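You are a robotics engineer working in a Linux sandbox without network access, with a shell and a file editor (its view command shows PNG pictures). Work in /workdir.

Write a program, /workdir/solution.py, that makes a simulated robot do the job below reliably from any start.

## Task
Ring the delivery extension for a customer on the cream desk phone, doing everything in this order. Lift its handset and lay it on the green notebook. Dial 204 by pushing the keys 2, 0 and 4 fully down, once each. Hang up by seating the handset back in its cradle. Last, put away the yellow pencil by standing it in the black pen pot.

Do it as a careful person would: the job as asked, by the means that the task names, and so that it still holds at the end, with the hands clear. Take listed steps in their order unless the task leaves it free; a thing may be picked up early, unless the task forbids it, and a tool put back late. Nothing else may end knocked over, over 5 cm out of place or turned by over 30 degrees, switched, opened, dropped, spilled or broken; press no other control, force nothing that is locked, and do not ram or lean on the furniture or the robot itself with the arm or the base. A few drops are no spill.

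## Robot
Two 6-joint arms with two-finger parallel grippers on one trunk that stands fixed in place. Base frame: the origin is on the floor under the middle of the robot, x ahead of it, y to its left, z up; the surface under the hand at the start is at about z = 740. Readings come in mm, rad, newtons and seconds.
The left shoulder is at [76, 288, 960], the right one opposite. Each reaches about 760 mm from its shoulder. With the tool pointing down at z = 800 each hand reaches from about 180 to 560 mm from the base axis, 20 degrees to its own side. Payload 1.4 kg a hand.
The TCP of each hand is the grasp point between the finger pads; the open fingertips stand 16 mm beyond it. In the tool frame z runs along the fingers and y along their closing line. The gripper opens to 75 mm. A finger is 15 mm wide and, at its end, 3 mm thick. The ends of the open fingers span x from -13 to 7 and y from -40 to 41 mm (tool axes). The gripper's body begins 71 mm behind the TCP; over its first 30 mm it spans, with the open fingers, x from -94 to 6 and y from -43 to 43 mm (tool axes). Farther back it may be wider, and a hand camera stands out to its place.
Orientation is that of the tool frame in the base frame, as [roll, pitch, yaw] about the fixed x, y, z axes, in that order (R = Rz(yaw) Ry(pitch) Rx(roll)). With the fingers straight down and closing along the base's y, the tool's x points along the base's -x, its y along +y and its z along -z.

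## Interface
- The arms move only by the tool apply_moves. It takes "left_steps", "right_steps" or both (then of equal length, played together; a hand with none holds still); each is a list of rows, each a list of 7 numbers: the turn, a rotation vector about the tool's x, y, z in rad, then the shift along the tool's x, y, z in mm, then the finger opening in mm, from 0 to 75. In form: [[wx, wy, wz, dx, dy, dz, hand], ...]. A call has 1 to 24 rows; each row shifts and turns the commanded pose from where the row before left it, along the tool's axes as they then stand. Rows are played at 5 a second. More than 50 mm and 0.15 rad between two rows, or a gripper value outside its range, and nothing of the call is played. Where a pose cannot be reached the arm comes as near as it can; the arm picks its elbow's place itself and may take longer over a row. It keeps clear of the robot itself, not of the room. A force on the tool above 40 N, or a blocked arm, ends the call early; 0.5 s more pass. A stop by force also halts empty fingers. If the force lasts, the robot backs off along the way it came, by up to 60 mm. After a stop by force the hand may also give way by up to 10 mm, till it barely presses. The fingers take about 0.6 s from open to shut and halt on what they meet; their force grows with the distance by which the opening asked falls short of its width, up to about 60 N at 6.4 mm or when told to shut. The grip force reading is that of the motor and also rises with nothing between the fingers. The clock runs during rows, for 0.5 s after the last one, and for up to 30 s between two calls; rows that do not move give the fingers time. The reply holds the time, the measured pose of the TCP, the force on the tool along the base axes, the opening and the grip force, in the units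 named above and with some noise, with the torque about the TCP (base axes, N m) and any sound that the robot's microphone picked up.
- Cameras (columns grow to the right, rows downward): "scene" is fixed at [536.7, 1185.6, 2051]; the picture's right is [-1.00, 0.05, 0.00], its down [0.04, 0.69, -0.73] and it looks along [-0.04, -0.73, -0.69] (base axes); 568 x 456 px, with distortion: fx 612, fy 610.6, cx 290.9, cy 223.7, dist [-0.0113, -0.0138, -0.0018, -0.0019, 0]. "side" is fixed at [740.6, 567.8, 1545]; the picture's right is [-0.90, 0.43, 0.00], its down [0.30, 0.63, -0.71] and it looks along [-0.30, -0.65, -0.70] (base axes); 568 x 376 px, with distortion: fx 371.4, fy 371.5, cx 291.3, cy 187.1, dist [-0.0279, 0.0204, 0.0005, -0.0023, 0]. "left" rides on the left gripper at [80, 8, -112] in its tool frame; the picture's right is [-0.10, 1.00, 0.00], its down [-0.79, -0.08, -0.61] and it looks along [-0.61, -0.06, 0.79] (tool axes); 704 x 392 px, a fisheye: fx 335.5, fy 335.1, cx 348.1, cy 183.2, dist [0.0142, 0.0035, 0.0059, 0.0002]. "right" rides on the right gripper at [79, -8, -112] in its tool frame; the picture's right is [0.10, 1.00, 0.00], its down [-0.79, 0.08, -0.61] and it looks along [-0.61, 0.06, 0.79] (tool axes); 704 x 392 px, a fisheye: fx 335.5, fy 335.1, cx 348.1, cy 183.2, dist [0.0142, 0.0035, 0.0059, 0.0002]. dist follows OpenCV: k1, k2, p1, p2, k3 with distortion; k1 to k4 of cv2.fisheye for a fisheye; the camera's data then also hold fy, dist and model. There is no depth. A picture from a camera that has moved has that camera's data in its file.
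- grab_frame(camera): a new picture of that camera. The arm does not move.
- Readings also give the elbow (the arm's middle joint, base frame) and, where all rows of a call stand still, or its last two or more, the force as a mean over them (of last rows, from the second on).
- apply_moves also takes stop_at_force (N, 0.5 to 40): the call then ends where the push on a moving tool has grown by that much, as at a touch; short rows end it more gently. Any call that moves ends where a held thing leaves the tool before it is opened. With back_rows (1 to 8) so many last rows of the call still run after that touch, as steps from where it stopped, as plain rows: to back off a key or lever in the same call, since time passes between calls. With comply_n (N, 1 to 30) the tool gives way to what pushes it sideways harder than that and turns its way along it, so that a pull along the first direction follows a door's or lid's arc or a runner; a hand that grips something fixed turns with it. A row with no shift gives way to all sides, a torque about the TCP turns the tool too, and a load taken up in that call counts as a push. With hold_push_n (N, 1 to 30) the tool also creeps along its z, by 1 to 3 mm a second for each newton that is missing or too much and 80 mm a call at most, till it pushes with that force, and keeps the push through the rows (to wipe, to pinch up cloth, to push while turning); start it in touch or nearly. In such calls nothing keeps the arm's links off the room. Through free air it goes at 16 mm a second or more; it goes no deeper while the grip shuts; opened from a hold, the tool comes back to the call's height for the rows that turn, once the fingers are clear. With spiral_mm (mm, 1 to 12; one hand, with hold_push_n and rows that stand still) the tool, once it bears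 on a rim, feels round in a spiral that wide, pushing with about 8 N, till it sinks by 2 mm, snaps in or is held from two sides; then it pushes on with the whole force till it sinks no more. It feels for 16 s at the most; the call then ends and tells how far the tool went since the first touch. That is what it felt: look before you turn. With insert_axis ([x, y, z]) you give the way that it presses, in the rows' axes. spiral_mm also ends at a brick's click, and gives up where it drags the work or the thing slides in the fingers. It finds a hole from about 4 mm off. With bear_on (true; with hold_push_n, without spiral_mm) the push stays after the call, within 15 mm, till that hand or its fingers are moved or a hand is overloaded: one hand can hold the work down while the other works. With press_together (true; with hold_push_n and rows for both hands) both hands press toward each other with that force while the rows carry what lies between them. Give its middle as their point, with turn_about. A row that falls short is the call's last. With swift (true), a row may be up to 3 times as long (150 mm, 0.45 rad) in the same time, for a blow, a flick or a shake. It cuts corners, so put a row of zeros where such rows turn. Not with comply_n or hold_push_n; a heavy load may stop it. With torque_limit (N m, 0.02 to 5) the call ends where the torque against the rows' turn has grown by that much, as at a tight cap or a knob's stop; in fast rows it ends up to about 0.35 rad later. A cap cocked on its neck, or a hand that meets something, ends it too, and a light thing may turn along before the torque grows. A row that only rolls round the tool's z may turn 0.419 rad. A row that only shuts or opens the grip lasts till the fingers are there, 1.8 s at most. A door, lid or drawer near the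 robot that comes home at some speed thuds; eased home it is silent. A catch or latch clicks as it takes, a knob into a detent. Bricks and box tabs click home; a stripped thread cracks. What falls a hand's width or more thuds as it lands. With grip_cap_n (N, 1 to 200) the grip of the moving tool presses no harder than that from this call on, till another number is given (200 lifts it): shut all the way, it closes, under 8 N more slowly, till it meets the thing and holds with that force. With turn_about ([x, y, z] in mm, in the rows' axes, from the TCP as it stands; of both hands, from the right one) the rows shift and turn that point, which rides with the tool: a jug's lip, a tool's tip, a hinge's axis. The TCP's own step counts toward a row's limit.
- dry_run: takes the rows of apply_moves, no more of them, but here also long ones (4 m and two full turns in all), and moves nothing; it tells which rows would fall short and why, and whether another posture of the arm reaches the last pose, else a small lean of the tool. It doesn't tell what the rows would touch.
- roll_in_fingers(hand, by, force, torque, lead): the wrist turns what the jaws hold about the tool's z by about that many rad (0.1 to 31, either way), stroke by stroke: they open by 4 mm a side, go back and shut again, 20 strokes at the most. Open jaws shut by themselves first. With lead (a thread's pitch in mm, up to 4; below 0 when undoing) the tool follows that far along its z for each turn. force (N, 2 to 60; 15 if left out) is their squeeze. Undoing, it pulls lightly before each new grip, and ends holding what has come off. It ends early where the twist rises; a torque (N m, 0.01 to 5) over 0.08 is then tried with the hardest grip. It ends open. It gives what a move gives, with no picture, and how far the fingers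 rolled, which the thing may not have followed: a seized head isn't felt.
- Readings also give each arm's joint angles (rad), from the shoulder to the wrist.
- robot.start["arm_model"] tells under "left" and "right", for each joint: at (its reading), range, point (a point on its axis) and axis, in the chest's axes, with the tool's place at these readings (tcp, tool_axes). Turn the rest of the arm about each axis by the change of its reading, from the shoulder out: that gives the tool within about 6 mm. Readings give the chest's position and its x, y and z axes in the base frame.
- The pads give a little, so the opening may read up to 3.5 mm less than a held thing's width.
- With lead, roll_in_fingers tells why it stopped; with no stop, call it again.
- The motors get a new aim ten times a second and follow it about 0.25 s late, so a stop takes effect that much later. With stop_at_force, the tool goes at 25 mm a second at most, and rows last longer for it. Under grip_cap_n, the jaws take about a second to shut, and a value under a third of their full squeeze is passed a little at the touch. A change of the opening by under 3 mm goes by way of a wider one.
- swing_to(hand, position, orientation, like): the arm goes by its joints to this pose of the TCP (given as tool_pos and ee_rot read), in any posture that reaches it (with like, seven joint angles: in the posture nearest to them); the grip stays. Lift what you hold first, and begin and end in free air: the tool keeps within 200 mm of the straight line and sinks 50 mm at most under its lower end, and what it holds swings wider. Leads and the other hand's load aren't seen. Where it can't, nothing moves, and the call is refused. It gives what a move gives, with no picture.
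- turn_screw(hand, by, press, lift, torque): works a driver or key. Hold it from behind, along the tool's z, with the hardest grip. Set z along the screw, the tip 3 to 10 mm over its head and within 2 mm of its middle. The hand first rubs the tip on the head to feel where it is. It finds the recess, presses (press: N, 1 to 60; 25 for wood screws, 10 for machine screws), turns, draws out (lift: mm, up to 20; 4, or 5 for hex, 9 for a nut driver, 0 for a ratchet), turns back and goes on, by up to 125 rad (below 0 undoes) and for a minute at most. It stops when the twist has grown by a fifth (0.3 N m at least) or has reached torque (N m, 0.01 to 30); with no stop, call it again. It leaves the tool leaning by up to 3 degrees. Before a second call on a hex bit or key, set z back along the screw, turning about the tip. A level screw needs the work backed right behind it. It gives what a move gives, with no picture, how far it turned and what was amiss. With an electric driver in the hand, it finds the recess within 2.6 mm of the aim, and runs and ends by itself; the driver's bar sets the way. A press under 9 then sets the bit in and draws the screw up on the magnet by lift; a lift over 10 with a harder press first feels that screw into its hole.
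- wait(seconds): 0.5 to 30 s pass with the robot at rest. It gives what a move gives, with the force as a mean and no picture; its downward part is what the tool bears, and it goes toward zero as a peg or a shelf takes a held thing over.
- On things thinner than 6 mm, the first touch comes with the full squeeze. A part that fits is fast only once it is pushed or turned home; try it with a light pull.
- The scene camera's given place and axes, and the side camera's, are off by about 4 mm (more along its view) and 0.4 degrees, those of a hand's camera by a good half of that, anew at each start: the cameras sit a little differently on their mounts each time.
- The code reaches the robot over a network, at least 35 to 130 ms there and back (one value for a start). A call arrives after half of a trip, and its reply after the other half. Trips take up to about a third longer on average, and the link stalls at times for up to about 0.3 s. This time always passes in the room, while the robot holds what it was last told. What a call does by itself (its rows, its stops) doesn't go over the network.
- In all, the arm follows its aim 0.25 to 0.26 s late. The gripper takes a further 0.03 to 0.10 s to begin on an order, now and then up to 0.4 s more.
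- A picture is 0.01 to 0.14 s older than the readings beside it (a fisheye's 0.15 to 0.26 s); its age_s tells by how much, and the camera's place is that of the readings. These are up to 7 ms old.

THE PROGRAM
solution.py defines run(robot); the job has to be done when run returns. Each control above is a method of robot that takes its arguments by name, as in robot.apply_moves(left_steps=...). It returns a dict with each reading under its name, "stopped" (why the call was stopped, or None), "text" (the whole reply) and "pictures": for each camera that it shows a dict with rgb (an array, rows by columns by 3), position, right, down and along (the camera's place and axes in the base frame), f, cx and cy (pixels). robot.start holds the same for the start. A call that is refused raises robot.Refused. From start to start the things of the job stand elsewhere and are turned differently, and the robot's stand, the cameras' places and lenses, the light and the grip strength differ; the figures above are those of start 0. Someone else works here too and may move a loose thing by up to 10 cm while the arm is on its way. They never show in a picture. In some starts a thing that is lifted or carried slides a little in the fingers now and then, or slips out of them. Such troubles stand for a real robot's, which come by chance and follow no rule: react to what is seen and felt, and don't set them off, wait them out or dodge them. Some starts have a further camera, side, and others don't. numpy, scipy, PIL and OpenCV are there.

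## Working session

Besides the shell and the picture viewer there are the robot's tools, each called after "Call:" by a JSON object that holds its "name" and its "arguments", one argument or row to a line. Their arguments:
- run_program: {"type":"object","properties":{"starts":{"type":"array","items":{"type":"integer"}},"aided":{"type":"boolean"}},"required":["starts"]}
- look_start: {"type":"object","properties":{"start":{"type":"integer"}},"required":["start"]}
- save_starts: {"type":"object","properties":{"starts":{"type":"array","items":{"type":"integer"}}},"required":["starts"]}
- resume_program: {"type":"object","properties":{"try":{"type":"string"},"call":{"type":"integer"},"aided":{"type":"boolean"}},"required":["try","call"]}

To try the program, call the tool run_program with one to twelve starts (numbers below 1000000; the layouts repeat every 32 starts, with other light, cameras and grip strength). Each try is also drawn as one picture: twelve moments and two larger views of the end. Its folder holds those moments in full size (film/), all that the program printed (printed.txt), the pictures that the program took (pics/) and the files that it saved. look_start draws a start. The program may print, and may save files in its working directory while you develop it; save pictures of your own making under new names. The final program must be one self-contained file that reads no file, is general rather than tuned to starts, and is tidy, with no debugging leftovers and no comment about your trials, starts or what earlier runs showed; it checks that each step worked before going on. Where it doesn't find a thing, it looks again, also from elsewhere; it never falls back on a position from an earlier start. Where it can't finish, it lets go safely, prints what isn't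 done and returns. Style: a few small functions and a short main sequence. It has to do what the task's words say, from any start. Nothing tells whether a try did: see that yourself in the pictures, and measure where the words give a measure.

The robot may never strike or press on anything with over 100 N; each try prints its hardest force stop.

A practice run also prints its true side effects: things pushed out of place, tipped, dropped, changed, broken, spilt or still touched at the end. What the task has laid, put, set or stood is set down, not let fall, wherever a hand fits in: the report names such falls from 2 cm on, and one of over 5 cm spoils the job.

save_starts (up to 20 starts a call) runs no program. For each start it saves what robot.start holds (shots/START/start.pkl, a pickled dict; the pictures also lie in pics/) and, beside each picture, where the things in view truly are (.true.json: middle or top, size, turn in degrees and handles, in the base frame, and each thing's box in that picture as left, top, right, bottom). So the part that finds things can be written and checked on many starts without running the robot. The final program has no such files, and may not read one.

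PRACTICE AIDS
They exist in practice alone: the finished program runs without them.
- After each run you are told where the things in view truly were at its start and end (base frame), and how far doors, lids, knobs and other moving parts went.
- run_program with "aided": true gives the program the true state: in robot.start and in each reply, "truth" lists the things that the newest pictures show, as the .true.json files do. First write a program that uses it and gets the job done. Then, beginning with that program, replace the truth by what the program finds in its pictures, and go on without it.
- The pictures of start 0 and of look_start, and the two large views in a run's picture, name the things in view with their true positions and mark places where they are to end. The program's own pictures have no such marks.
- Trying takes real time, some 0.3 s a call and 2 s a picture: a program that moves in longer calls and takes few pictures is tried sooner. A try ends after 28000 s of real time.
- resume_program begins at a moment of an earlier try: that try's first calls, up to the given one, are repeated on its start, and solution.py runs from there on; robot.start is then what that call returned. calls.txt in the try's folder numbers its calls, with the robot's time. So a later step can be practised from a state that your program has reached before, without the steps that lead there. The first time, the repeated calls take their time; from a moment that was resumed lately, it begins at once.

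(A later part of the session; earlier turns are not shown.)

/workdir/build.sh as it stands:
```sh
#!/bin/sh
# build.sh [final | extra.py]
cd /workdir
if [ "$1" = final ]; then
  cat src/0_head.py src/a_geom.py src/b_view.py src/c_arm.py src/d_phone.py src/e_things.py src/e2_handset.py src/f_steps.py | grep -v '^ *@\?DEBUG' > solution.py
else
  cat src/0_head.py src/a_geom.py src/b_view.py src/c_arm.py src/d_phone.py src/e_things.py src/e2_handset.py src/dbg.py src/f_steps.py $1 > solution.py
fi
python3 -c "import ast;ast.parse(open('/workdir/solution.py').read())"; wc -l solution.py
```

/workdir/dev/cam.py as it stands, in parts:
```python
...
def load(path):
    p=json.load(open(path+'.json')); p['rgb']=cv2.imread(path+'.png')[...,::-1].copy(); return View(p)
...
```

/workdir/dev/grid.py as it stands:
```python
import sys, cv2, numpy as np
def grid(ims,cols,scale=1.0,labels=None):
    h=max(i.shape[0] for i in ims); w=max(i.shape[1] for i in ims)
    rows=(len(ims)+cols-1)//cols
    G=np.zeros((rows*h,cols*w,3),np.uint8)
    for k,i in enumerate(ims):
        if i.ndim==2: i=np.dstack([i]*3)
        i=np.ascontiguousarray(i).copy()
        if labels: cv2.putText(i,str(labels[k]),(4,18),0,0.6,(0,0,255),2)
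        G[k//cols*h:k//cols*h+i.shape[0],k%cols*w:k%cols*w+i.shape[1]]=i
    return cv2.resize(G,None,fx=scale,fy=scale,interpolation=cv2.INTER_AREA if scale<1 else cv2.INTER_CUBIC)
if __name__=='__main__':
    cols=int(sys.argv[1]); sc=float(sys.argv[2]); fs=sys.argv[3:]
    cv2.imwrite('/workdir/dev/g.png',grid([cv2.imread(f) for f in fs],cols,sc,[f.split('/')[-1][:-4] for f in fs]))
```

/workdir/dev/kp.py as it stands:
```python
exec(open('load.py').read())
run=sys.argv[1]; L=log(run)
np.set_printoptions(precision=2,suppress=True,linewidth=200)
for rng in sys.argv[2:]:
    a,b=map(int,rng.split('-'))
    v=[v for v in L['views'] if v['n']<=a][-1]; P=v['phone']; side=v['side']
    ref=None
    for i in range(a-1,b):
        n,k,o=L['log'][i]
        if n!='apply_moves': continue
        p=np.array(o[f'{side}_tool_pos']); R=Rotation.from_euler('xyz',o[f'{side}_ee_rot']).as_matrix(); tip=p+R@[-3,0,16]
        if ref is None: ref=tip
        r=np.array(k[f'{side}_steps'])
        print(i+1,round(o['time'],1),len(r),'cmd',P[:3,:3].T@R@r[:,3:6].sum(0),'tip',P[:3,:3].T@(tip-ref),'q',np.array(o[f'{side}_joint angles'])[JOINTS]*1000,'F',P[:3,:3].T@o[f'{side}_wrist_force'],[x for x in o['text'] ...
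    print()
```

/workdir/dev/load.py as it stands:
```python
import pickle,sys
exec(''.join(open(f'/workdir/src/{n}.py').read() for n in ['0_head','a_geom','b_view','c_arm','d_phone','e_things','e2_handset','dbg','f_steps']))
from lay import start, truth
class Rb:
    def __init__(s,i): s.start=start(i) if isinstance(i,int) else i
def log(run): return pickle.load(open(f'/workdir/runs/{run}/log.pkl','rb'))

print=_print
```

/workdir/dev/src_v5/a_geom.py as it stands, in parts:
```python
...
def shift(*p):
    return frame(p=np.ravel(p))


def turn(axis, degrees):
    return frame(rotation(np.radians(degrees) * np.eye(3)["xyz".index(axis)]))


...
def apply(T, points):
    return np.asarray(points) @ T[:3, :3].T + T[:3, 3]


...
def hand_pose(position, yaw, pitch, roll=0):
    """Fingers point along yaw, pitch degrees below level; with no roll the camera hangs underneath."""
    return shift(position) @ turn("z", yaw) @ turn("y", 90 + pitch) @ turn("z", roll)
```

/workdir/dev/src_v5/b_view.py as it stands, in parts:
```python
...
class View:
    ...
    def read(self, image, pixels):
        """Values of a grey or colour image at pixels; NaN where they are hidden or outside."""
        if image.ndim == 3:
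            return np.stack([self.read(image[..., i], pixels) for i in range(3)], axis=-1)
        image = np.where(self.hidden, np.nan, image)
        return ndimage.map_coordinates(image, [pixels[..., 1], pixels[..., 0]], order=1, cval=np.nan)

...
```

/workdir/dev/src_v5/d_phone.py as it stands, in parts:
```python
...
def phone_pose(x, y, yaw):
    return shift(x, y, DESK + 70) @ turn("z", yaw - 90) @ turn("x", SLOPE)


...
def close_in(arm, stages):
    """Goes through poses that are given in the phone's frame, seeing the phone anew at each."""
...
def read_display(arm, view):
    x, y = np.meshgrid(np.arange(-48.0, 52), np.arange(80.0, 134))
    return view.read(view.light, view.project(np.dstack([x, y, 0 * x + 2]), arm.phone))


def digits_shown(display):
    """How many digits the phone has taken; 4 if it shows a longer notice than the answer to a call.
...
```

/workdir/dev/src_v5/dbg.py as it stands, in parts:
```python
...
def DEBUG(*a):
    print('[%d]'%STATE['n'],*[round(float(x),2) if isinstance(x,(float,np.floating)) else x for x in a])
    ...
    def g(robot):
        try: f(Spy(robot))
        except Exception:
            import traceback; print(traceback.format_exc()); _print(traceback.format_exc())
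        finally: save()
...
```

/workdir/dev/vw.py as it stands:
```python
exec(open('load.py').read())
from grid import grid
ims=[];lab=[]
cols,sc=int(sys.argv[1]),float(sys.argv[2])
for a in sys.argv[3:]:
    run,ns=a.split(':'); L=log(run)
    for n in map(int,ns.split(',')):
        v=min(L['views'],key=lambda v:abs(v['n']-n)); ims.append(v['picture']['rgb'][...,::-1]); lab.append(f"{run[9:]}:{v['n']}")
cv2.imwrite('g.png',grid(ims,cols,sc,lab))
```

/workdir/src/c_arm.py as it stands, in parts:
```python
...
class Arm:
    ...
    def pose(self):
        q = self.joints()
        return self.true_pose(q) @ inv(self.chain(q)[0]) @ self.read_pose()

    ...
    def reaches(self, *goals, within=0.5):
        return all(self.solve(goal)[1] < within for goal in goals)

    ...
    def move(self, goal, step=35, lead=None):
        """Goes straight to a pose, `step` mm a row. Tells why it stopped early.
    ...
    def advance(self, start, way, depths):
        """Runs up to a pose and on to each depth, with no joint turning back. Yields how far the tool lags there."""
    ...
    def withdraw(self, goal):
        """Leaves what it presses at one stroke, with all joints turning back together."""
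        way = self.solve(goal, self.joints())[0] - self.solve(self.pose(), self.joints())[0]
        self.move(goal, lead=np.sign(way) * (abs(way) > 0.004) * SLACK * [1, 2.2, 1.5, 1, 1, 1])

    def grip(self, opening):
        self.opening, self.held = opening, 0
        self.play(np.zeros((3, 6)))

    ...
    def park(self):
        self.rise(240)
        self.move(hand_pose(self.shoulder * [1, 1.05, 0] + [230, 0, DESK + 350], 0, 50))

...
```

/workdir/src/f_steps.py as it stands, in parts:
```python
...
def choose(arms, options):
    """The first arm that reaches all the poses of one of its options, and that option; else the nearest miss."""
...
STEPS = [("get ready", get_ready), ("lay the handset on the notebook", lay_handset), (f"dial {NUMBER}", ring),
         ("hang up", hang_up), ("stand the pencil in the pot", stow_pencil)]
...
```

```bash
cd /workdir && for r in runs/027_*; do echo $r; grep "CYCLE\|push\|stroke\|Trace\|Not done" $r/debug.txt | cut -c1-120; done
```

```text
runs/027_start232
[105]   stroke True 6.57
[105]  push 1 6.57 [ 0.7  0.6 -0.4]
[113]   stroke True 6.86
[113]  push 1 6.86 [ 0.7  0.3 -0.1]
[121]   stroke True 6.11
[121]  push 1 6.11 [-1.4  1.5 -0.9]
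[123] CYCLE left [0, 1, 2] [0, 1, 2] OK [-267.  379. 2063.  127. 1632. 1969.]
[252]   stroke True 6.21
[252]  push 1 6.21 [-0.6  0.1 -0.8]
[260]   stroke True 5.77
[260]  push 1 5.77 [-0.2 -0.8 -1.2]
[267] CYCLE left [2, 0, 1] [0, 1, 2] OK [-239.  503. 2189. -164. 1517. 1932.]
[393]   stroke True 6.11
[393]  push 1 6.11 [-0.2 -1.7 -0.9]
[401]   stroke True 6.67
[401]  push 1 6.67 [-0.5  0.4 -0.3]
[406] CYCLE left [1, 2, 0] [0, 1, 2] OK [-230.  452. 1976.  141. 1644. 1990.]
runs/027_start234
[103]   stroke True 6.26
[103]  push 1 6.26 [ 1.   2.3 -0.7]
[111]   stroke True 5.44
[111]  push 1 5.44 [-0.6  0.6 -1.6]
[121]   stroke True 5.6
[121]  push 1 5.6 [-0.8  2.7 -1.4]
[123] CYCLE right [0, 1, 2] [0, 1, 2] OK [ 454. 1079.  967.  429. 1689. 1852.]
[258]   stroke True 5.43
[258]  push 1 5.43 [-0.9  1.7 -1.6]
[270]   stroke True 5.38
[270]  push 1 5.38 [-0.4 -0.3 -1.6]
[276] CYCLE right [2, 0, 1] [0, 1, 2] OK [ 379. 1133.  984.  494. 1478. 1754.]
[407]   stroke True 6.61
[407]  push 1 6.61 [-0.7  0.5 -0.4]
[417]   stroke True 5.96
[417]  push 1 5.96 [-0.7  1.5 -1. ]
[423] CYCLE right [1, 2, 0] [0, 1, 2] OK [ 363. 1103.  977.  353. 1499. 1768.]
runs/027_start242
[104]   stroke True 5.33
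[104]  push 1 5.33 [-1.1  1.3 -1.7]
[115]   stroke True 6.36
[115]  push 1 6.36 [ 0.1  1.8 -0.6]
[127]   stroke True 4.78
[127]  push 1 4.78 [-2.4 -0.5 -2.2]
[129] CYCLE right [0, 1, 2] [0, 1, 2] OK [ 536. 1098.  998.  279. 1731. 1887.]
[258]   stroke True 5.44
[258]  push 1 5.44 [-3.3  2.4 -1.6]
[269]   stroke True 5.61
[269]  push 1 5.61 [-0.6  1.8 -1.4]
[278] CYCLE right [2, 0, 1] [0, 1, 2] OK [ 506. 1126. 1011.  387. 1665. 1890.]
[418]   stroke True 5.98
[418]  push 1 5.98 [ 0.5  0.2 -1. ]
[430]   stroke True 5.31
[430]  push 1 5.31 [-2.9  0.1 -1.7]
[436] CYCLE right [1, 2, 0] [0, 1, 2] OK [ 496. 1100.  998.  248. 1712. 1861.]
```

```bash
cd /workdir/dev && grep -n "def phone_pose" -A6 ../src/d_phone.py; grep -n "^CRADLE" ../src/*.py; python3 - <<'E'
exec(open('load.py').read())
yaw=-45+90; c=apply(shift([500,484.5,844])@turn('z',yaw),[-32.6,-103,0]); P=phone_pose(c[0],c[1],yaw)
print(apply(inv(P),[532,516,901]), apply(inv(P),[559,398,823]), apply(inv(P),[500,484.5,844]))
E
python3 vw.py 2 1 027_start232:134,140 2>&1 | tail -3; grep -n "seated?" ../runs/027_start232/debug.txt | head -3; python3 -c "
import pickle
L=pickle.load(open('../runs/027_start232/log.pkl','rb')); print([v['n'] for v in L['views']][:60])"
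```

```text
13:def phone_pose(x, y, yaw):
14-    return shift(x, y, DESK + 70) @ turn("z", yaw - 90) @ turn("x", SLOPE)
15-
16-
17-def face_outline(eye):
18-    points, normals = [(x, BEZEL, -2.2) for x in np.linspace(-60, 65, 16)], [(0, -1, 0)] * 16
19-    for x, y, a, b, top, height in DARK_PATCHES:
../src/e2_handset.py:4:CRADLE = shift(-103, 46.5, -3.4) @ turn("z", 90)
[-102.6  119.5   -0.9] [-0.1 18.4 -1.7] [-103.    47.    -3.1]
79:[186] seated? True 0.72 0.67 rough 0.88 [np.float64(0.72), np.float64(0.5)]
136:[326] seated? True 0.75 0.96 rough 0.84 [np.float64(0.75), np.float64(0.54)]
[30, 33, 39, 42, 48, 53, 56, 59, 86, 90, 93, 99, 102, 110, 118, 130, 137, 140, 149, 151, 155, 169, 186, 193, 198, 203, 208, 238, 246, 249, 257, 267, 274, 278, 281, 289, 291, 294, 307, 326, 333, 338, 341, 345, 377, 385, 390, 398, 406]
```

```bash
cd /workdir/dev && python3 vw.py 2 1 027_start232:93,149 027_start242:98,103 2>&1 | tail -3
```

```text
(no output)
```

View /workdir/dev/g.png

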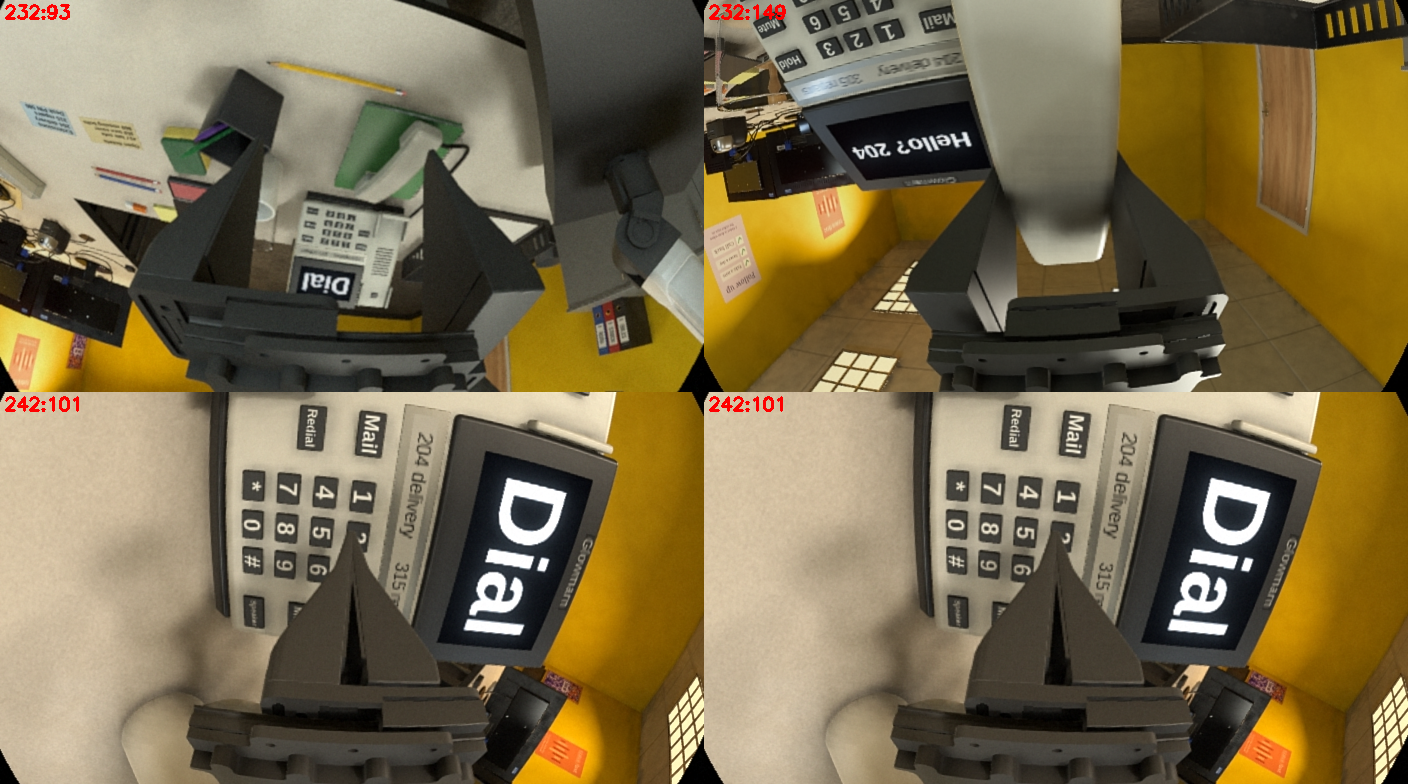

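```bash
cd /workdir && df -h . | tail -1; du -sh runs; cat > dev/ex13.py <<'E'

# experiment: push keys over and over; the other hand clears the display with the hook switch
CYCLES=50
def press_old(arm, pointer):
    arm.move(arm.phone @ shift(0, 0, 13) @ pointer)
    since_click = 0
    for lag in arm.advance(arm.phone @ shift(0, 0, 7) @ pointer, -arm.phone[:3, 2], np.arange(1.3,28,1.3)):
        since_click += since_click > 0 or "click" in arm.readings["text"]
        if lag > (3.5 if since_click > 3 else 10):
            break
    DEBUG(" oldpush", since_click, lag, (inv(arm.phone) @ arm.pose() - pointer)[:3, 3])
    arm.withdraw(shift(arm.phone[:3, :3] @ [0, 12, 25]) @ arm.pose())
    arm.move(arm.phone @ shift(0, 15, 35) @ pointer)
def stress(job):
    rng=np.random.default_rng(1)
    other=job.arm; other.park()
    arm, pointers = choose(job.arms[::-1], keypad_options)
    arm.grip(0); other.grip(0)
    hook=next(T for T in (shift(-103,119.5,0) @ hand_pose([0,0,0],90,pitch) @ shift(0,0,-16) for pitch in (90,80,70,60,50,40,30)) if other.reaches(other.phone@shift(0,0,-8)@T, other.phone@shift(0,0,40)@T))
    away=arm.phone @ shift(110, 30, 130) @ pointers[0]
    for c in range(CYCLES):
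        arm.move(arm.phone @ shift(0, 30, 100) @ pointers[0])
        if c==0: close_in(arm, [shift(0, 10, 55) @ pointers[0]])
        order=[[0,1,2],[1,2,0],[2,0,1]][c%3]
        seen=[]
        for k in order:
            pointer = pointers[k]
            seen.append(int(digits_shown(read_display(arm, close_in(arm, [shift(0, 0, 20) @ pointer])))))
            if len(seen)<3: PRESS(c)(arm, pointer)
        DEBUG('CYCLE', c, arm.side, order, seen, 'OK' if seen==[0,1,2] else 'BAD')
        del VIEWS[:]
        arm.move(arm.phone @ shift(0, 30, 100) @ pointers[-1])
        arm.move(away)
        other.move(other.phone@shift(0,0,100)@hook)
        if c%10==0: close_in(other,[shift(0,0,45)@hook])
        other.move(other.phone@shift(0,0,25)@hook)
        for lag in other.advance(other.phone@shift(0,0,12)@hook, -other.phone[:3,2], range(18,34,4)):
            if lag>5: break
        DEBUG('hook',lag,(inv(other.phone) @ other.pose() - hook)[:3, 3])
        other.withdraw(other.phone@shift(0,0,30)@hook)
        other.move(other.phone@shift(-120,-60,140)@hook)
def PRESS(c): return press_key
STEPS[2:]=[('dial',stress)]
E
sed 's/^CYCLES=50/CYCLES=4/' dev/ex13.py > /tmp/e.py; ./build.sh /tmp/e.py
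```

```text
/dev/vda        252G  9.4G   72G  12% /
7.7G	runs
1309 solution.py
```

Call:
{"name": "run_program", "arguments": {
  "starts": [242]
}}

```text
start 242: the program ran to its end; ended at 275 s after 248 calls; force stops 0; side effects: none; picture: runs/028_start242/film.png
truly, at the start (base frame, mm): coaching phone handset middle [681.0, 139.0, 856.0], turned -90.0 degrees; notebook middle [362.0, 312.0, 746.0], turned -56.0 degrees; coaching phone two key middle [676.0, 36.0, 823.0], slid to 0.0 (shut 0.0, open 2.0); coaching phone zero key middle [641.0, 36.0, 780.0], slid to 0.0 (shut 0.0, open 2.0); coaching phone four key middle [665.0, 57.0, 809.0], slid to 0.0 (shut 0.0, open 2.0); coaching phone cradle top [696.0, 139.0, 844.0], turned -90.0 degrees; pencil middle [350.0, -41.0, 743.0], turned -180.0 degrees; pen pot middle [398.0, -224.0, 787.0], turned -70.0 degrees; ballpoint middle [373.0, -220.0, 805.0], turned 20.0 degrees; ballpoint middle [415.0, -205.0, 805.0], turned 20.0 degrees; sponge middle [560.0, -260.0, 756.0]; ticket card middle [570.0, -430.0, 740.0], turned -87.0 degrees; mug middle [590.0, -120.0, 787.0], turned 20.0 degrees; ink pad middle [714.0, -270.0, 748.0], turned -90.0 degrees; extension card middle [560.0, -590.0, 740.0], turned -94.0 degrees; pencil middle [715.0, -445.0, 743.0], turned 178.0 degrees
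truly, at the end (base frame, mm): coaching phone handset middle [360.0, 301.0, 777.0], turned -71.0 degrees; notebook middle [362.0, 312.0, 746.0], turned -56.0 degrees; coaching phone two key middle [689.0, 43.0, 823.0], slid to 0.0 (shut 0.0, open 2.0); coaching phone zero key middle [653.0, 45.0, 780.0], slid to 0.0 (shut 0.0, open 2.0); coaching phone four key middle [678.0, 65.0, 809.0], slid to 0.0 (shut 0.0, open 2.0); coaching phone cradle top [716.0, 144.0, 844.0], turned -94.0 degrees; pencil middle [350.0, -41.0, 743.0], turned -180.0 degrees; pen pot middle [398.0, -224.0, 787.0], turned -70.0 degrees; ballpoint middle [373.0, -220.0, 805.0], turned 20.0 degrees; ballpoint middle [415.0, -205.0, 805.0], turned 20.0 degrees; sponge middle [560.0, -260.0, 756.0]
truly, parts that move: coaching phone two key slides from 0 (shut) to 2 (open) mm: 0 at the start, 0 to 1.5 on the way, 0 at the end; coaching phone zero key slides from 0 (shut) to 2 (open) mm: 0 at the start, 0 to 1.5 on the way, 0 at the end; coaching phone four key slides from 0 (shut) to 2 (open) mm: 0 at the start, 0 to 1.5 on the way, 0 at the end; coaching phone redial key slides from 0 (shut) to 2 (open) mm: 0 at the start, 0 to 0 on the way, 0 at the end; coaching phone star key slides from 0 (shut) to 2 (open) mm: 0 at the start, 0 to 0 on the way, 0 at the end; coaching phone seven key slides from 0 (shut) to 2 (open) mm: 0 at the start, 0 to 0 on the way, 0 at the end; coaching phone mail key slides from 0 (shut) to 2 (open) mm: 0 at the start, 0 to 0 on the way, 0 at the end; coaching phone eight key slides from 0 (shut) to 2 (open) mm: 0 at the start, 0 to 0 on the way, 0 at the end
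```

```bash
cd /workdir && for r in runs/028_*; do echo $r; grep "CYCLE\|push\|hook\|Trace\|Not done\|Error\|stop" $r/debug.txt | cut -c1-120; done
```

```text
runs/028_start242
[106]  push 1 6.47 [ 0.2  1.1 -0.5]
[115]  push 1 5.79 [-1.1  1.5 -1.2]
[122] CYCLE 0 right [0, 1, 2] [0, 1, 2] OK
[133] hook 5.49 [ 2.3  7.4 -4.5]
[145]  push 1 5.45 [-0.9 -1.1 -1.5]
[155]  push 1 4.98 [-2.1  0.  -2. ]
[161] CYCLE 1 right [1, 2, 0] [0, 1, 2] OK
[170] hook 6.9 [  3.1   9.1 -11.1]
[179]  push 1 4.95 [-2.7  0.7 -2. ]
[190]  push 1 6.33 [-0.8  1.9 -3.7]
[196] CYCLE 2 right [2, 0, 1] [0, 1, 2] OK
[205] hook 2.88 [  0.6   3.2 -15.1]
[214]  push 1 5.54 [-2.1  1.5 -1.5]
[226]  push 1 5.47 [ 0.5 -1.9 -1.5]
[233] CYCLE 3 right [0, 1, 2] [0, 1, 2] OK
[242] hook 2.42 [ -0.8   3.4 -15.6]
```

```bash
cd /workdir && python3 - <<'E'
s=open('dev/ex13.py').read()
s=s.replace("if c%10==0: close_in(other,[shift(0,0,45)@hook])","close_in(other,[shift(0,0,45)@hook])").replace("range(18,34,4)","[17.5]").replace("CYCLES=50","CYCLES=45")
s=s.replace("other.phone@shift(0,0,12)@hook, -other","other.phone@shift(0,-4,12)@hook, -other")
open('dev/ex13.py','w').write(s)
E
./build.sh dev/ex13.py; rm -rf runs/00*/pics runs/01[0-5]*/pics
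```

```text
1309 solution.py
```

Call:
{"name": "run_program", "arguments": {
  "starts": [242,234]
}}

```text
start 242: the program ran to its end; ended at 1830 s after 1767 calls; force stops 0; side effects: none; picture: runs/029_start242/film.png
truly, at the start (base frame, mm): coaching phone handset middle [681.0, 139.0, 856.0], turned -90.0 degrees; notebook middle [362.0, 312.0, 746.0], turned -56.0 degrees; coaching phone two key middle [676.0, 36.0, 823.0], slid to 0.0 (shut 0.0, open 2.0); coaching phone zero key middle [641.0, 36.0, 780.0], slid to 0.0 (shut 0.0, open 2.0); coaching phone four key middle [665.0, 57.0, 809.0], slid to 0.0 (shut 0.0, open 2.0); coaching phone cradle top [696.0, 139.0, 844.0], turned -90.0 degrees; pencil middle [350.0, -41.0, 743.0], turned -180.0 degrees; pen pot middle [398.0, -224.0, 787.0], turned -70.0 degrees; ballpoint middle [373.0, -220.0, 805.0], turned 20.0 degrees; ballpoint middle [415.0, -205.0, 805.0], turned 20.0 degrees; sponge middle [560.0, -260.0, 756.0]; ticket card middle [570.0, -430.0, 740.0], turned -87.0 degrees; mug middle [590.0, -120.0, 787.0], turned 20.0 degrees; ink pad middle [714.0, -270.0, 748.0], turned -90.0 degrees; extension card middle [560.0, -590.0, 740.0], turned -94.0 degrees; pencil middle [715.0, -445.0, 743.0], turned 178.0 degrees
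truly, at the end (base frame, mm): coaching phone handset middle [361.0, 305.0, 777.0], turned -71.0 degrees; notebook middle [362.0, 312.0, 746.0], turned -56.0 degrees; coaching phone two key middle [701.0, 48.0, 823.0], slid to 0.0 (shut 0.0, open 2.0); coaching phone zero key middle [666.0, 50.0, 780.0], slid to 0.0 (shut 0.0, open 2.0); coaching phone four key middle [691.0, 70.0, 809.0], slid to 0.0 (shut 0.0, open 2.0); coaching phone cradle top [726.0, 150.0, 844.0], turned -93.0 degrees; pencil middle [350.0, -41.0, 743.0], turned -180.0 degrees; pen pot middle [398.0, -224.0, 787.0], turned -70.0 degrees; ballpoint middle [373.0, -220.0, 805.0], turned 20.0 degrees; ballpoint middle [415.0, -205.0, 805.0], turned 20.0 degrees; sponge middle [560.0, -260.0, 756.0]
truly, parts that move: coaching phone two key slides from 0 (shut) to 2 (open) mm: 0 at the start, 0 to 1.5 on the way, 0 at the end; coaching phone zero key slides from 0 (shut) to 2 (open) mm: 0 at the start, 0 to 1.5 on the way, 0 at the end; coaching phone four key slides from 0 (shut) to 2 (open) mm: 0 at the start, 0 to 1.5 on the way, 0 at the end; coaching phone redial key slides from 0 (shut) to 2 (open) mm: 0 at the start, 0 to 0 on the way, 0 at the end; coaching phone star key slides from 0 (shut) to 2 (open) mm: 0 at the start, 0 to 0 on the way, 0 at the end; coaching phone seven key slides from 0 (shut) to 2 (open) mm: 0 at the start, 0 to 0 on the way, 0 at the end; coaching phone mail key slides from 0 (shut) to 2 (open) mm: 0 at the start, 0 to 0 on the way, 0 at the end; coaching phone eight key slides from 0 (shut) to 2 (open) mm: 0 at the start, 0 to 0.2 on the way, 0 at the end

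start 234: the program ran to its end; ended at 1915 s after 1851 calls; force stops 0; side effects: none; picture: runs/029_start234/film.png
truly, at the start (base frame, mm): coaching phone handset middle [681.0, 89.0, 856.0], turned -90.0 degrees; notebook middle [340.0, 216.0, 746.0], turned 77.0 degrees; coaching phone two key middle [676.0, -14.0, 823.0], slid to 0.0 (shut 0.0, open 2.0); coaching phone zero key middle [641.0, -14.0, 780.0], slid to 0.0 (shut 0.0, open 2.0); coaching phone four key middle [665.0, 7.0, 809.0], slid to 0.0 (shut 0.0, open 2.0); coaching phone cradle top [696.0, 89.0, 844.0], turned -90.0 degrees; pencil middle [350.0, -91.0, 743.0], turned -180.0 degrees; pen pot middle [440.0, -108.0, 787.0], turned 18.0 degrees; ballpoint middle [435.0, -133.0, 805.0], turned 108.0 degrees; sponge middle [560.0, -310.0, 756.0]; ballpoint middle [422.0, -91.0, 805.0], turned 108.0 degrees; mug middle [590.0, -170.0, 787.0], turned 20.0 degrees; ticket card middle [570.0, -480.0, 740.0], turned -87.0 degrees; ink pad middle [714.0, -320.0, 748.0], turned -90.0 degrees; coaching phone speaker key middle [641.0, -69.0, 780.0], slid to 0.0 (shut 0.0, open 2.0); coaching phone mute key middle [658.0, -69.0, 801.0], slid to 0.0 (shut 0.0, open 2.0)
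truly, at the end (base frame, mm): coaching phone handset middle [341.0, 219.0, 772.0], turned -102.0 degrees; notebook middle [340.0, 216.0, 746.0], turned 77.0 degrees; coaching phone two key middle [702.0, 0.0, 823.0], slid to 0.0 (shut 0.0, open 2.0); coaching phone zero key middle [667.0, 5.0, 780.0], slid to 0.0 (shut 0.0, open 2.0); coaching phone four key middle [693.0, 22.0, 809.0], slid to 0.0 (shut 0.0, open 2.0); coaching phone cradle top [737.0, 98.0, 844.0], turned -99.0 degrees; pencil middle [350.0, -91.0, 743.0], turned -180.0 degrees; pen pot middle [440.0, -108.0, 787.0], turned 18.0 degrees; ballpoint middle [435.0, -133.0, 805.0], turned 108.0 degrees; ballpoint middle [422.0, -91.0, 805.0], turned 108.0 degrees; sponge middle [560.0, -310.0, 756.0]
truly, parts that move: coaching phone two key slides from 0 (shut) to 2 (open) mm: 0 at the start, 0 to 1.5 on the way, 0 at the end; coaching phone zero key slides from 0 (shut) to 2 (open) mm: 0 at the start, 0 to 1.5 on the way, 0 at the end; coaching phone four key slides from 0 (shut) to 2 (open) mm: 0 at the start, 0 to 1.5 on the way, 0 at the end; coaching phone speaker key slides from 0 (shut) to 2 (open) mm: 0 at the start, 0 to 0 on the way, 0 at the end; coaching phone mute key slides from 0 (shut) to 2 (open) mm: 0 at the start, 0 to 0 on the way, 0 at the end; coaching phone redial key slides from 0 (shut) to 2 (open) mm: 0 at the start, 0 to 0 on the way, 0 at the end; coaching phone star key slides from 0 (shut) to 2 (open) mm: 0 at the start, 0 to 0 on the way, 0 at the end; coaching phone seven key slides from 0 (shut) to 2 (open) mm: 0 at the start, 0 to 0 on the way, 0 at the end
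```

```bash
cd /workdir && cat > dev/ps.sh <<'E'
cd /workdir
for r in runs/$1_*; do echo $r ok $(grep -c "CYCLE.*OK" $r/debug.txt); grep "BAD\|Trace\|Not done\|Error" $r/debug.txt | cut -c1-120 | head -12; 
grep " push " $r/debug.txt | python3 -c "
import sys,re,numpy as np
np.set_printoptions(precision=1,suppress=True)
A=np.array([list(map(float,re.findall(r'-?\d+\.?\d*',l.split('push')[1]))) for l in sys.stdin]); print(len(A),*[np.percentile(A,p,axis=0) for p in (0,50,100)])"; done
E
sh dev/ps.sh 029
```

```text
runs/029_start234 ok 11
[495] CYCLE 10 right [1, 2, 0] [0, 1, 1] BAD
[533] CYCLE 11 right [2, 0, 1] [0, 0, 1] BAD
[570] CYCLE 12 right [0, 1, 2] [0, 1, 4] BAD
[602] CYCLE 13 right [1, 2, 0] [0, 1, 1] BAD
[640] CYCLE 14 right [2, 0, 1] [0, 0, 1] BAD
[685] CYCLE 15 right [0, 1, 2] [0, 2, 4] BAD
[723] CYCLE 16 right [1, 2, 0] [0, 1, 1] BAD
[760] CYCLE 17 right [2, 0, 1] [0, 0, 0] BAD
[843] CYCLE 19 right [1, 2, 0] [2, 4, 4] BAD
[884] CYCLE 20 right [2, 0, 1] [4, 4, 4] BAD
[924] CYCLE 21 right [0, 1, 2] [4, 4, 4] BAD
[961] CYCLE 22 right [1, 2, 0] [4, 4, 4] BAD
90 [  0.    4.5  -2.4 -14.2  -3.9] [ 1.   8.6  3.3  0.2 -0.9] [ 1.  29.5 16.9 11.9 22.5]
runs/029_start242 ok 9
[117] CYCLE 0 right [0, 1, 2] [0, 1, 4] BAD
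[226] CYCLE 3 right [0, 1, 2] [0, 2, 4] BAD
[450] CYCLE 9 right [0, 1, 2] [0, 1, 1] BAD
[487] CYCLE 10 right [1, 2, 0] [1, 2, 3] BAD
[525] CYCLE 11 right [2, 0, 1] [0, 0, 0] BAD
[566] CYCLE 12 right [0, 1, 2] [0, 1, 1] BAD
[603] CYCLE 13 right [1, 2, 0] [1, 2, 2] BAD
[641] CYCLE 14 right [2, 0, 1] [0, 2, 4] BAD
[681] CYCLE 15 right [0, 1, 2] [4, 4, 4] BAD
[721] CYCLE 16 right [1, 2, 0] [4, 4, 4] BAD
[764] CYCLE 17 right [2, 0, 1] [0, 0, 1] BAD
[837] CYCLE 19 right [1, 2, 0] [2, 4, 4] BAD
90 [  0.    4.8  -3.4 -16.9  -4.6] [ 0.  11.   5.5 -1.1  1. ] [ 1.  18.9 13.   3.9 11.8]
```

```bash
cd /workdir && grep "CYCLE\|push\|hook\|stroke\|heard" runs/029_start242/debug.txt | cut -c1-100 | head -44; cd dev; sed -i "s/v=\[v for v in L\['views'\] if v\['n'\]<=a\]\[-1\]/v=([v for v in L['views'] if v['n']<=a] or [dict(phone=phone_pose(0,0,0),side='right')])[-1]/" kp.py; python3 kp.py 029_start242 99-115 205-212
```

```text
[102]   ! 122.6 None ['heard: click']
[102]   stroke True 5.75
[102]  push 1 5.75 [ 0.1  0.6 -1.2]
[111]   ! 130.5 None ['heard: click']
[111]   stroke True 5.73
[111]  push 1 5.73 [-1.3  0.7 -1.3]
[117] CYCLE 0 right [0, 1, 2] [0, 1, 4] BAD
[126]   ! 147.7 None ['heard: click']
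[126] hook 3.42 [ 1.4 -0.5 -2.1]
[135]   ! 157.8 None ['heard: click']
[135]   stroke True 6.45
[135]  push 1 6.45 [ 0.4  1.7 -0.6]
[147]   ! 169.1 None ['heard: click']
[147]   stroke True 4.18
[148]   stroke True 5.44
[148]  push 1 5.44 [-3.4  2.7 -4.6]
[154] CYCLE 1 right [1, 2, 0] [0, 1, 2] OK
[163]   ! 184.6 None ['heard: click']
[163] hook 4.19 [ 0.9 -0.5 -1.3]
[172]   ! 194.4 None ['heard: click']
[172]   stroke True 4.98
[172]  push 1 4.98 [-3.   2.2 -2. ]
[181]   ! 202.4 None ['heard: click']
[181]   stroke True 4.77
[181]  push 1 4.77 [-1.5  3.8 -2.2]
[187] CYCLE 2 right [2, 0, 1] [0, 1, 2] OK
[196]   ! 218.3 None ['heard: click']
[196] hook 4.41 [ 0.4  1.4 -1.1]
[209]   ! 231.9 None ['heard: click']
[209]   stroke True 4.29
[210]   stroke True 6.41
[210]  push 1 6.41 [-1.   3.8 -3.6]
[219]   ! 240.7 None ['heard: click']
[219]   stroke True 5.8
[219]  push 1 5.8 [ 1.3 -0.9 -1.2]
[226] CYCLE 3 right [0, 1, 2] [0, 2, 4] BAD
[235]   ! 257.4 None ['heard: click']
[235] hook 3.75 [-0.  -4.7 -1.7]
[244]   ! 267.4 None ['heard: click']
[244]   stroke True 6.92
[244]  push 1 6.92 [ 1.1 -0.  -0.1]
[254]   ! 276.7 None ['heard: click']
[254]   stroke True 5.83
[254]  push 1 5.83 [-1.3 -0.7 -1.2]
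100 120.7 2 cmd [  1.52  -6.09 -11.02] tip [0. 0. 0.] q [ 487. 1121.  967.  255. 1714. 1854.] F [ 6.4  -6.35 10.21] []
101 121.6 2 cmd [ 0.32 -3.26 -8.  ] tip [ 0.41 -5.3  -9.83] q [ 483. 1166.  904.  284. 1710. 1855.] F [ 6.8  -7.44 10.73] []
102 122.6 2 cmd [ -0.7    1.56 -12.03] tip [ -0.19  -3.28 -15.97] q [ 476. 1220.  794.  358. 1702. 1848.] F [ 5.5  -4.67 11.48] ['heard: click']
103 123.3 1 cmd [-1.8  22.93 38.45] tip [2.05 3.97 6.18] q [ 483. 1126.  894.  365. 1705. 1854.] F [ -6.7    7.09 -11.41] []
104 124.3 2 cmd [ 0.09 -2.31  7.45] tip [ 1.62  3.84 14.21] q [ 490. 1077.  976.  316. 1714. 1855.] F [-3.9   5.21 -6.99] []
105 125.5 3 cmd [  0.88 -75.04  -8.21] tip [ -0.92 -51.17   8.34] q [ 506. 1105. 1023.  372. 1677. 1890.] F [ 2.5  -0.35  4.15] []
106 126.5 2 cmd [ 1.79 -3.73 -2.85] tip [ -0.48 -59.33   6.9 ] q [ 506. 1112. 1026.  379. 1670. 1890.] F [ 4.5  -2.66  6.91] []
109 128.6 2 cmd [-2.4  -1.97 -6.91] tip [ -2.03 -69.18  -0.74] q [ 501. 1155.  981.  401. 1644. 1887.] F [ 4.1  -4.37  7.69] []
110 129.6 2 cmd [ 0.2   7.16 -5.83] tip [ -2.92 -58.33  -6.08] q [ 494. 1187.  908.  424. 1641. 1873.] F [ 7.5  -7.41 11.01] []
111 130.5 2 cmd [  0.07  -2.47 -14.35] tip [ -3.91 -60.17 -14.53] q [ 489. 1250.  799.  485. 1634. 1866.] F [ 6.1  -4.48 12.03] ['heard: click']
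112 131.5 2 cmd [-4.13 26.57 40.47] tip [ -2.75 -48.     9.39] q [ 496. 1147.  904.  483. 1634. 1868.] F [-6.1   6.98 -9.41] []
113 132.5 2 cmd [ 1.59 -2.25  7.64] tip [ -0.79 -50.72  17.64] q [ 501. 1096.  993.  443. 1642. 1876.] F [-5.5   5.47 -8.07] []
114 133.8 3 cmd [-21.04  17.64 -14.58] tip [-25.08 -14.55  11.79] q [ 536. 1107. 1009.  229. 1731. 1894.] F [ 5.2  -3.11  6.66] []
115 134.8 2 cmd [ 2.5  -8.92 -5.82] tip [-23.94 -24.71   4.86] q [ 536. 1126. 1009.  222. 1728. 1892.] F [-2.3   3.88 -1.05] []

207 230.0 2 cmd [ -0.16  -3.71 -11.36] tip [0. 0. 0.] q [ 496. 1164.  836.  328. 1733. 1880.] F [ 5.3  -5.24  7.49] []
208 230.9 2 cmd [  4.34 -12.95 -15.58] tip [  2.14 -17.83 -17.82] q [ 490. 1234.  773.  353. 1735. 1876.] F [ 7.2  -7.1  12.19] []
209 231.9 2 cmd [  0.51   4.06 -10.89] tip [  2.07 -12.08 -24.72] q [ 485. 1304.  634.  426. 1731. 1874.] F [  9.4  -10.    16.28] ['heard: click']
210 232.7 1 cmd [ 0.58 -0.63 -2.32] tip [  1.26  -9.45 -25.66] q [ 483. 1309.  627.  414. 1726. 1873.] F [-4.    5.41 -3.03] []
211 233.4 1 cmd [-5.28 24.78 38.37] tip [ 3.36 -4.85 -7.04] q [ 490. 1210.  756.  398. 1733. 1883.] F [-5.6   4.88 -9.09] []
212 234.4 2 cmd [ 1.06 -6.69  9.92] tip [ 4.76 -5.57  6.16] q [ 496. 1129.  887.  346. 1740. 1888.] F [-4.8   5.32 -8.2 ] []
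```

```bash
cd /workdir && cat > solution.py <<'E'
def run(robot):
    robot.grab_frame(camera='right')
E
cat > dev/disp.py <<'E'
import glob,cv2,sys,numpy as np
fs=[sorted(glob.glob(f'/workdir/runs/{r}/pics/*right.png'))[-1] for r in sys.argv[1:]]
ims=[cv2.resize(np.ascontiguousarray(np.rot90(cv2.imread(f)[0:340,400:680])),None,fx=1,fy=1) for f in fs]
for i,f in zip(ims,fs): cv2.putText(i,f.split('/')[-3],(5,15),0,0.5,(0,0,255))
cv2.imwrite('/workdir/dev/g.png',np.hstack(ims))
E
```

```text
(no output)
```

Call:
{"name": "resume_program", "arguments": {
  "try": "029_start242",
  "call": 111
}}

```text
start 242: the program ran to its end; ended at 131 s after 1 calls; force stops 0; side effects: coach zero is still touched; picture: runs/030_start242/film.png
truly, at the start (base frame, mm): coaching phone handset middle [681.0, 139.0, 856.0], turned -90.0 degrees; notebook middle [362.0, 312.0, 746.0], turned -56.0 degrees; coaching phone two key middle [676.0, 36.0, 823.0], slid to 0.0 (shut 0.0, open 2.0); coaching phone zero key middle [641.0, 36.0, 780.0], slid to 0.0 (shut 0.0, open 2.0); coaching phone four key middle [665.0, 57.0, 809.0], slid to 0.0 (shut 0.0, open 2.0); coaching phone cradle top [696.0, 139.0, 844.0], turned -90.0 degrees; pencil middle [350.0, -41.0, 743.0], turned -180.0 degrees; pen pot middle [398.0, -224.0, 787.0], turned -70.0 degrees; ballpoint middle [373.0, -220.0, 805.0], turned 20.0 degrees; ballpoint middle [415.0, -205.0, 805.0], turned 20.0 degrees; sponge middle [560.0, -260.0, 756.0]; ticket card middle [570.0, -430.0, 740.0], turned -87.0 degrees; mug middle [590.0, -120.0, 787.0], turned 20.0 degrees; ink pad middle [714.0, -270.0, 748.0], turned -90.0 degrees; extension card middle [560.0, -590.0, 740.0], turned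 -94.0 degrees; pencil middle [715.0, -445.0, 743.0], turned 178.0 degrees
truly, at the end (base frame, mm): coaching phone handset middle [361.0, 305.0, 777.0], turned -71.0 degrees; notebook middle [362.0, 312.0, 746.0], turned -56.0 degrees; coaching phone two key middle [676.0, 36.0, 823.0], slid to 0.0 (shut 0.0, open 2.0); coaching phone zero key middle [642.0, 36.0, 779.0], slid to 1.5 (shut 0.0, open 2.0); coaching phone four key middle [665.0, 57.0, 809.0], slid to 0.0 (shut 0.0, open 2.0); coaching phone cradle top [696.0, 139.0, 844.0], turned -90.0 degrees; pencil middle [350.0, -41.0, 743.0], turned -180.0 degrees; pen pot middle [398.0, -224.0, 787.0], turned -70.0 degrees; coaching phone eight key middle [653.0, 36.0, 795.0], slid to 0.0 (shut 0.0, open 2.0); coaching phone star key middle [641.0, 57.0, 780.0], slid to 0.0 (shut 0.0, open 2.0); coaching phone seven key middle [653.0, 57.0, 795.0], slid to 0.0 (shut 0.0, open 2.0); coaching phone nine key middle [653.0, 15.0, 795.0], slid to 0.0 (shut 0.0, open 2.0); coaching phone five key middle [665.0, 36.0, 809.0], slid to 0.0 (shut 0.0, open 2.0); coaching phone six key middle [665.0, 15.0, 809.0], slid to 0.0 (shut 0.0, open 2.0); coaching phone redial key middle [658.0, 88.0, 801.0], slid to 0.0 (shut 0.0, open 2.0); coaching phone one key middle [676.0, 57.0, 823.0], slid to 0.0 (shut 0.0, open 2.0)
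truly, parts that move: coaching phone two key slides from 0 (shut) to 2 (open) mm: 0 at the start, 0 to 1.5 on the way, 0 at the end; coaching phone zero key slides from 0 (shut) to 2 (open) mm: 0 at the start, 0 to 1.5 on the way, 1.5 at the end; coaching phone four key slides from 0 (shut) to 2 (open) mm: 0 at the start, 0 to 0 on the way, 0 at the end; coaching phone redial key slides from 0 (shut) to 2 (open) mm: 0 at the start, 0 to 0 on the way, 0 at the end; coaching phone star key slides from 0 (shut) to 2 (open) mm: 0 at the start, 0 to 0 on the way, 0 at the end; coaching phone seven key slides from 0 (shut) to 2 (open) mm: 0 at the start, 0 to 0 on the way, 0 at the end; coaching phone mail key slides from 0 (shut) to 2 (open) mm: 0 at the start, 0 to 0 on the way, 0 at the end; coaching phone eight key slides from 0 (shut) to 2 (open) mm: 0 at the start, 0 to 0 on the way, 0 at the end
```

Call:
{"name": "resume_program", "arguments": {
  "try": "029_start242",
  "call": 209
}}

```text
start 242: the program ran to its end; ended at 232 s after 1 calls; force stops 0; side effects: coach two is still touched; picture: runs/031_start242/film.png
truly, at the start (base frame, mm): coaching phone handset middle [681.0, 139.0, 856.0], turned -90.0 degrees; notebook middle [362.0, 312.0, 746.0], turned -56.0 degrees; coaching phone two key middle [676.0, 36.0, 823.0], slid to 0.0 (shut 0.0, open 2.0); coaching phone zero key middle [641.0, 36.0, 780.0], slid to 0.0 (shut 0.0, open 2.0); coaching phone four key middle [665.0, 57.0, 809.0], slid to 0.0 (shut 0.0, open 2.0); coaching phone cradle top [696.0, 139.0, 844.0], turned -90.0 degrees; pencil middle [350.0, -41.0, 743.0], turned -180.0 degrees; pen pot middle [398.0, -224.0, 787.0], turned -70.0 degrees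; ballpoint middle [373.0, -220.0, 805.0], turned 20.0 degrees; ballpoint middle [415.0, -205.0, 805.0], turned 20.0 degrees; sponge middle [560.0, -260.0, 756.0]; ticket card middle [570.0, -430.0, 740.0], turned -87.0 degrees; mug middle [590.0, -120.0, 787.0], turned 20.0 degrees; ink pad middle [714.0, -270.0, 748.0], turned -90.0 degrees; extension card middle [560.0, -590.0, 740.0], turned -94.0 degrees; pencil middle [715.0, -445.0, 743.0], turned 178.0 degrees
truly, at the end (base frame, mm): coaching phone handset middle [361.0, 305.0, 777.0], turned -71.0 degrees; notebook middle [362.0, 312.0, 746.0], turned -56.0 degrees; coaching phone two key middle [688.0, 41.0, 822.0], slid to 1.5 (shut 0.0, open 2.0); coaching phone zero key middle [652.0, 42.0, 780.0], slid to 0.0 (shut 0.0, open 2.0); coaching phone four key middle [676.0, 63.0, 809.0], slid to 0.0 (shut 0.0, open 2.0); coaching phone cradle top [709.0, 144.0, 844.0], turned -91.0 degrees; pencil middle [350.0, -41.0, 743.0], turned -180.0 degrees; pen pot middle [398.0, -224.0, 787.0], turned -70.0 degrees; coaching phone one key middle [688.0, 62.0, 823.0], slid to 0.0 (shut 0.0, open 2.0); coaching phone five key middle [675.0, 42.0, 809.0], slid to 0.0 (shut 0.0, open 2.0); coaching phone six key middle [675.0, 21.0, 809.0], slid to 0.0 (shut 0.0, open 2.0); coaching phone eight key middle [663.0, 42.0, 795.0], slid to 0.0 (shut 0.0, open 2.0); coaching phone seven key middle [664.0, 63.0, 795.0], slid to 0.0 (shut 0.0, open 2.0); coaching phone nine key middle [663.0, 21.0, 795.0], slid to 0.0 (shut 0.0, open 2.0); coaching phone mail key middle [688.0, 93.0, 823.0], slid to 0.0 (shut 0.0, open 2.0); coaching phone middle [714.0, 71.0, 835.0], turned -91.0 degrees
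truly, parts that move: coaching phone two key slides from 0 (shut) to 2 (open) mm: 0 at the start, 0 to 1.5 on the way, 1.5 at the end; coaching phone zero key slides from 0 (shut) to 2 (open) mm: 0 at the start, 0 to 1.5 on the way, 0 at the end; coaching phone four key slides from 0 (shut) to 2 (open) mm: 0 at the start, 0 to 1.5 on the way, 0 at the end; coaching phone eight key slides from 0 (shut) to 2 (open) mm: 0 at the start, 0 to 0 on the way, 0 at the end; coaching phone star key slides from 0 (shut) to 2 (open) mm: 0 at the start, 0 to 0 on the way, 0 at the end; coaching phone seven key slides from 0 (shut) to 2 (open) mm: 0 at the start, 0 to 0 on the way, 0 at the end; coaching phone hash key slides from 0 (shut) to 2 (open) mm: 0 at the start, 0 to 0 on the way, 0 at the end; coaching phone nine key slides from 0 (shut) to 2 (open) mm: 0 at the start, 0 to 0 on the way, 0 at the end
```

```bash
cd /workdir && python3 dev/disp.py 030_start242 031_start242
```

```text
(no output)
```

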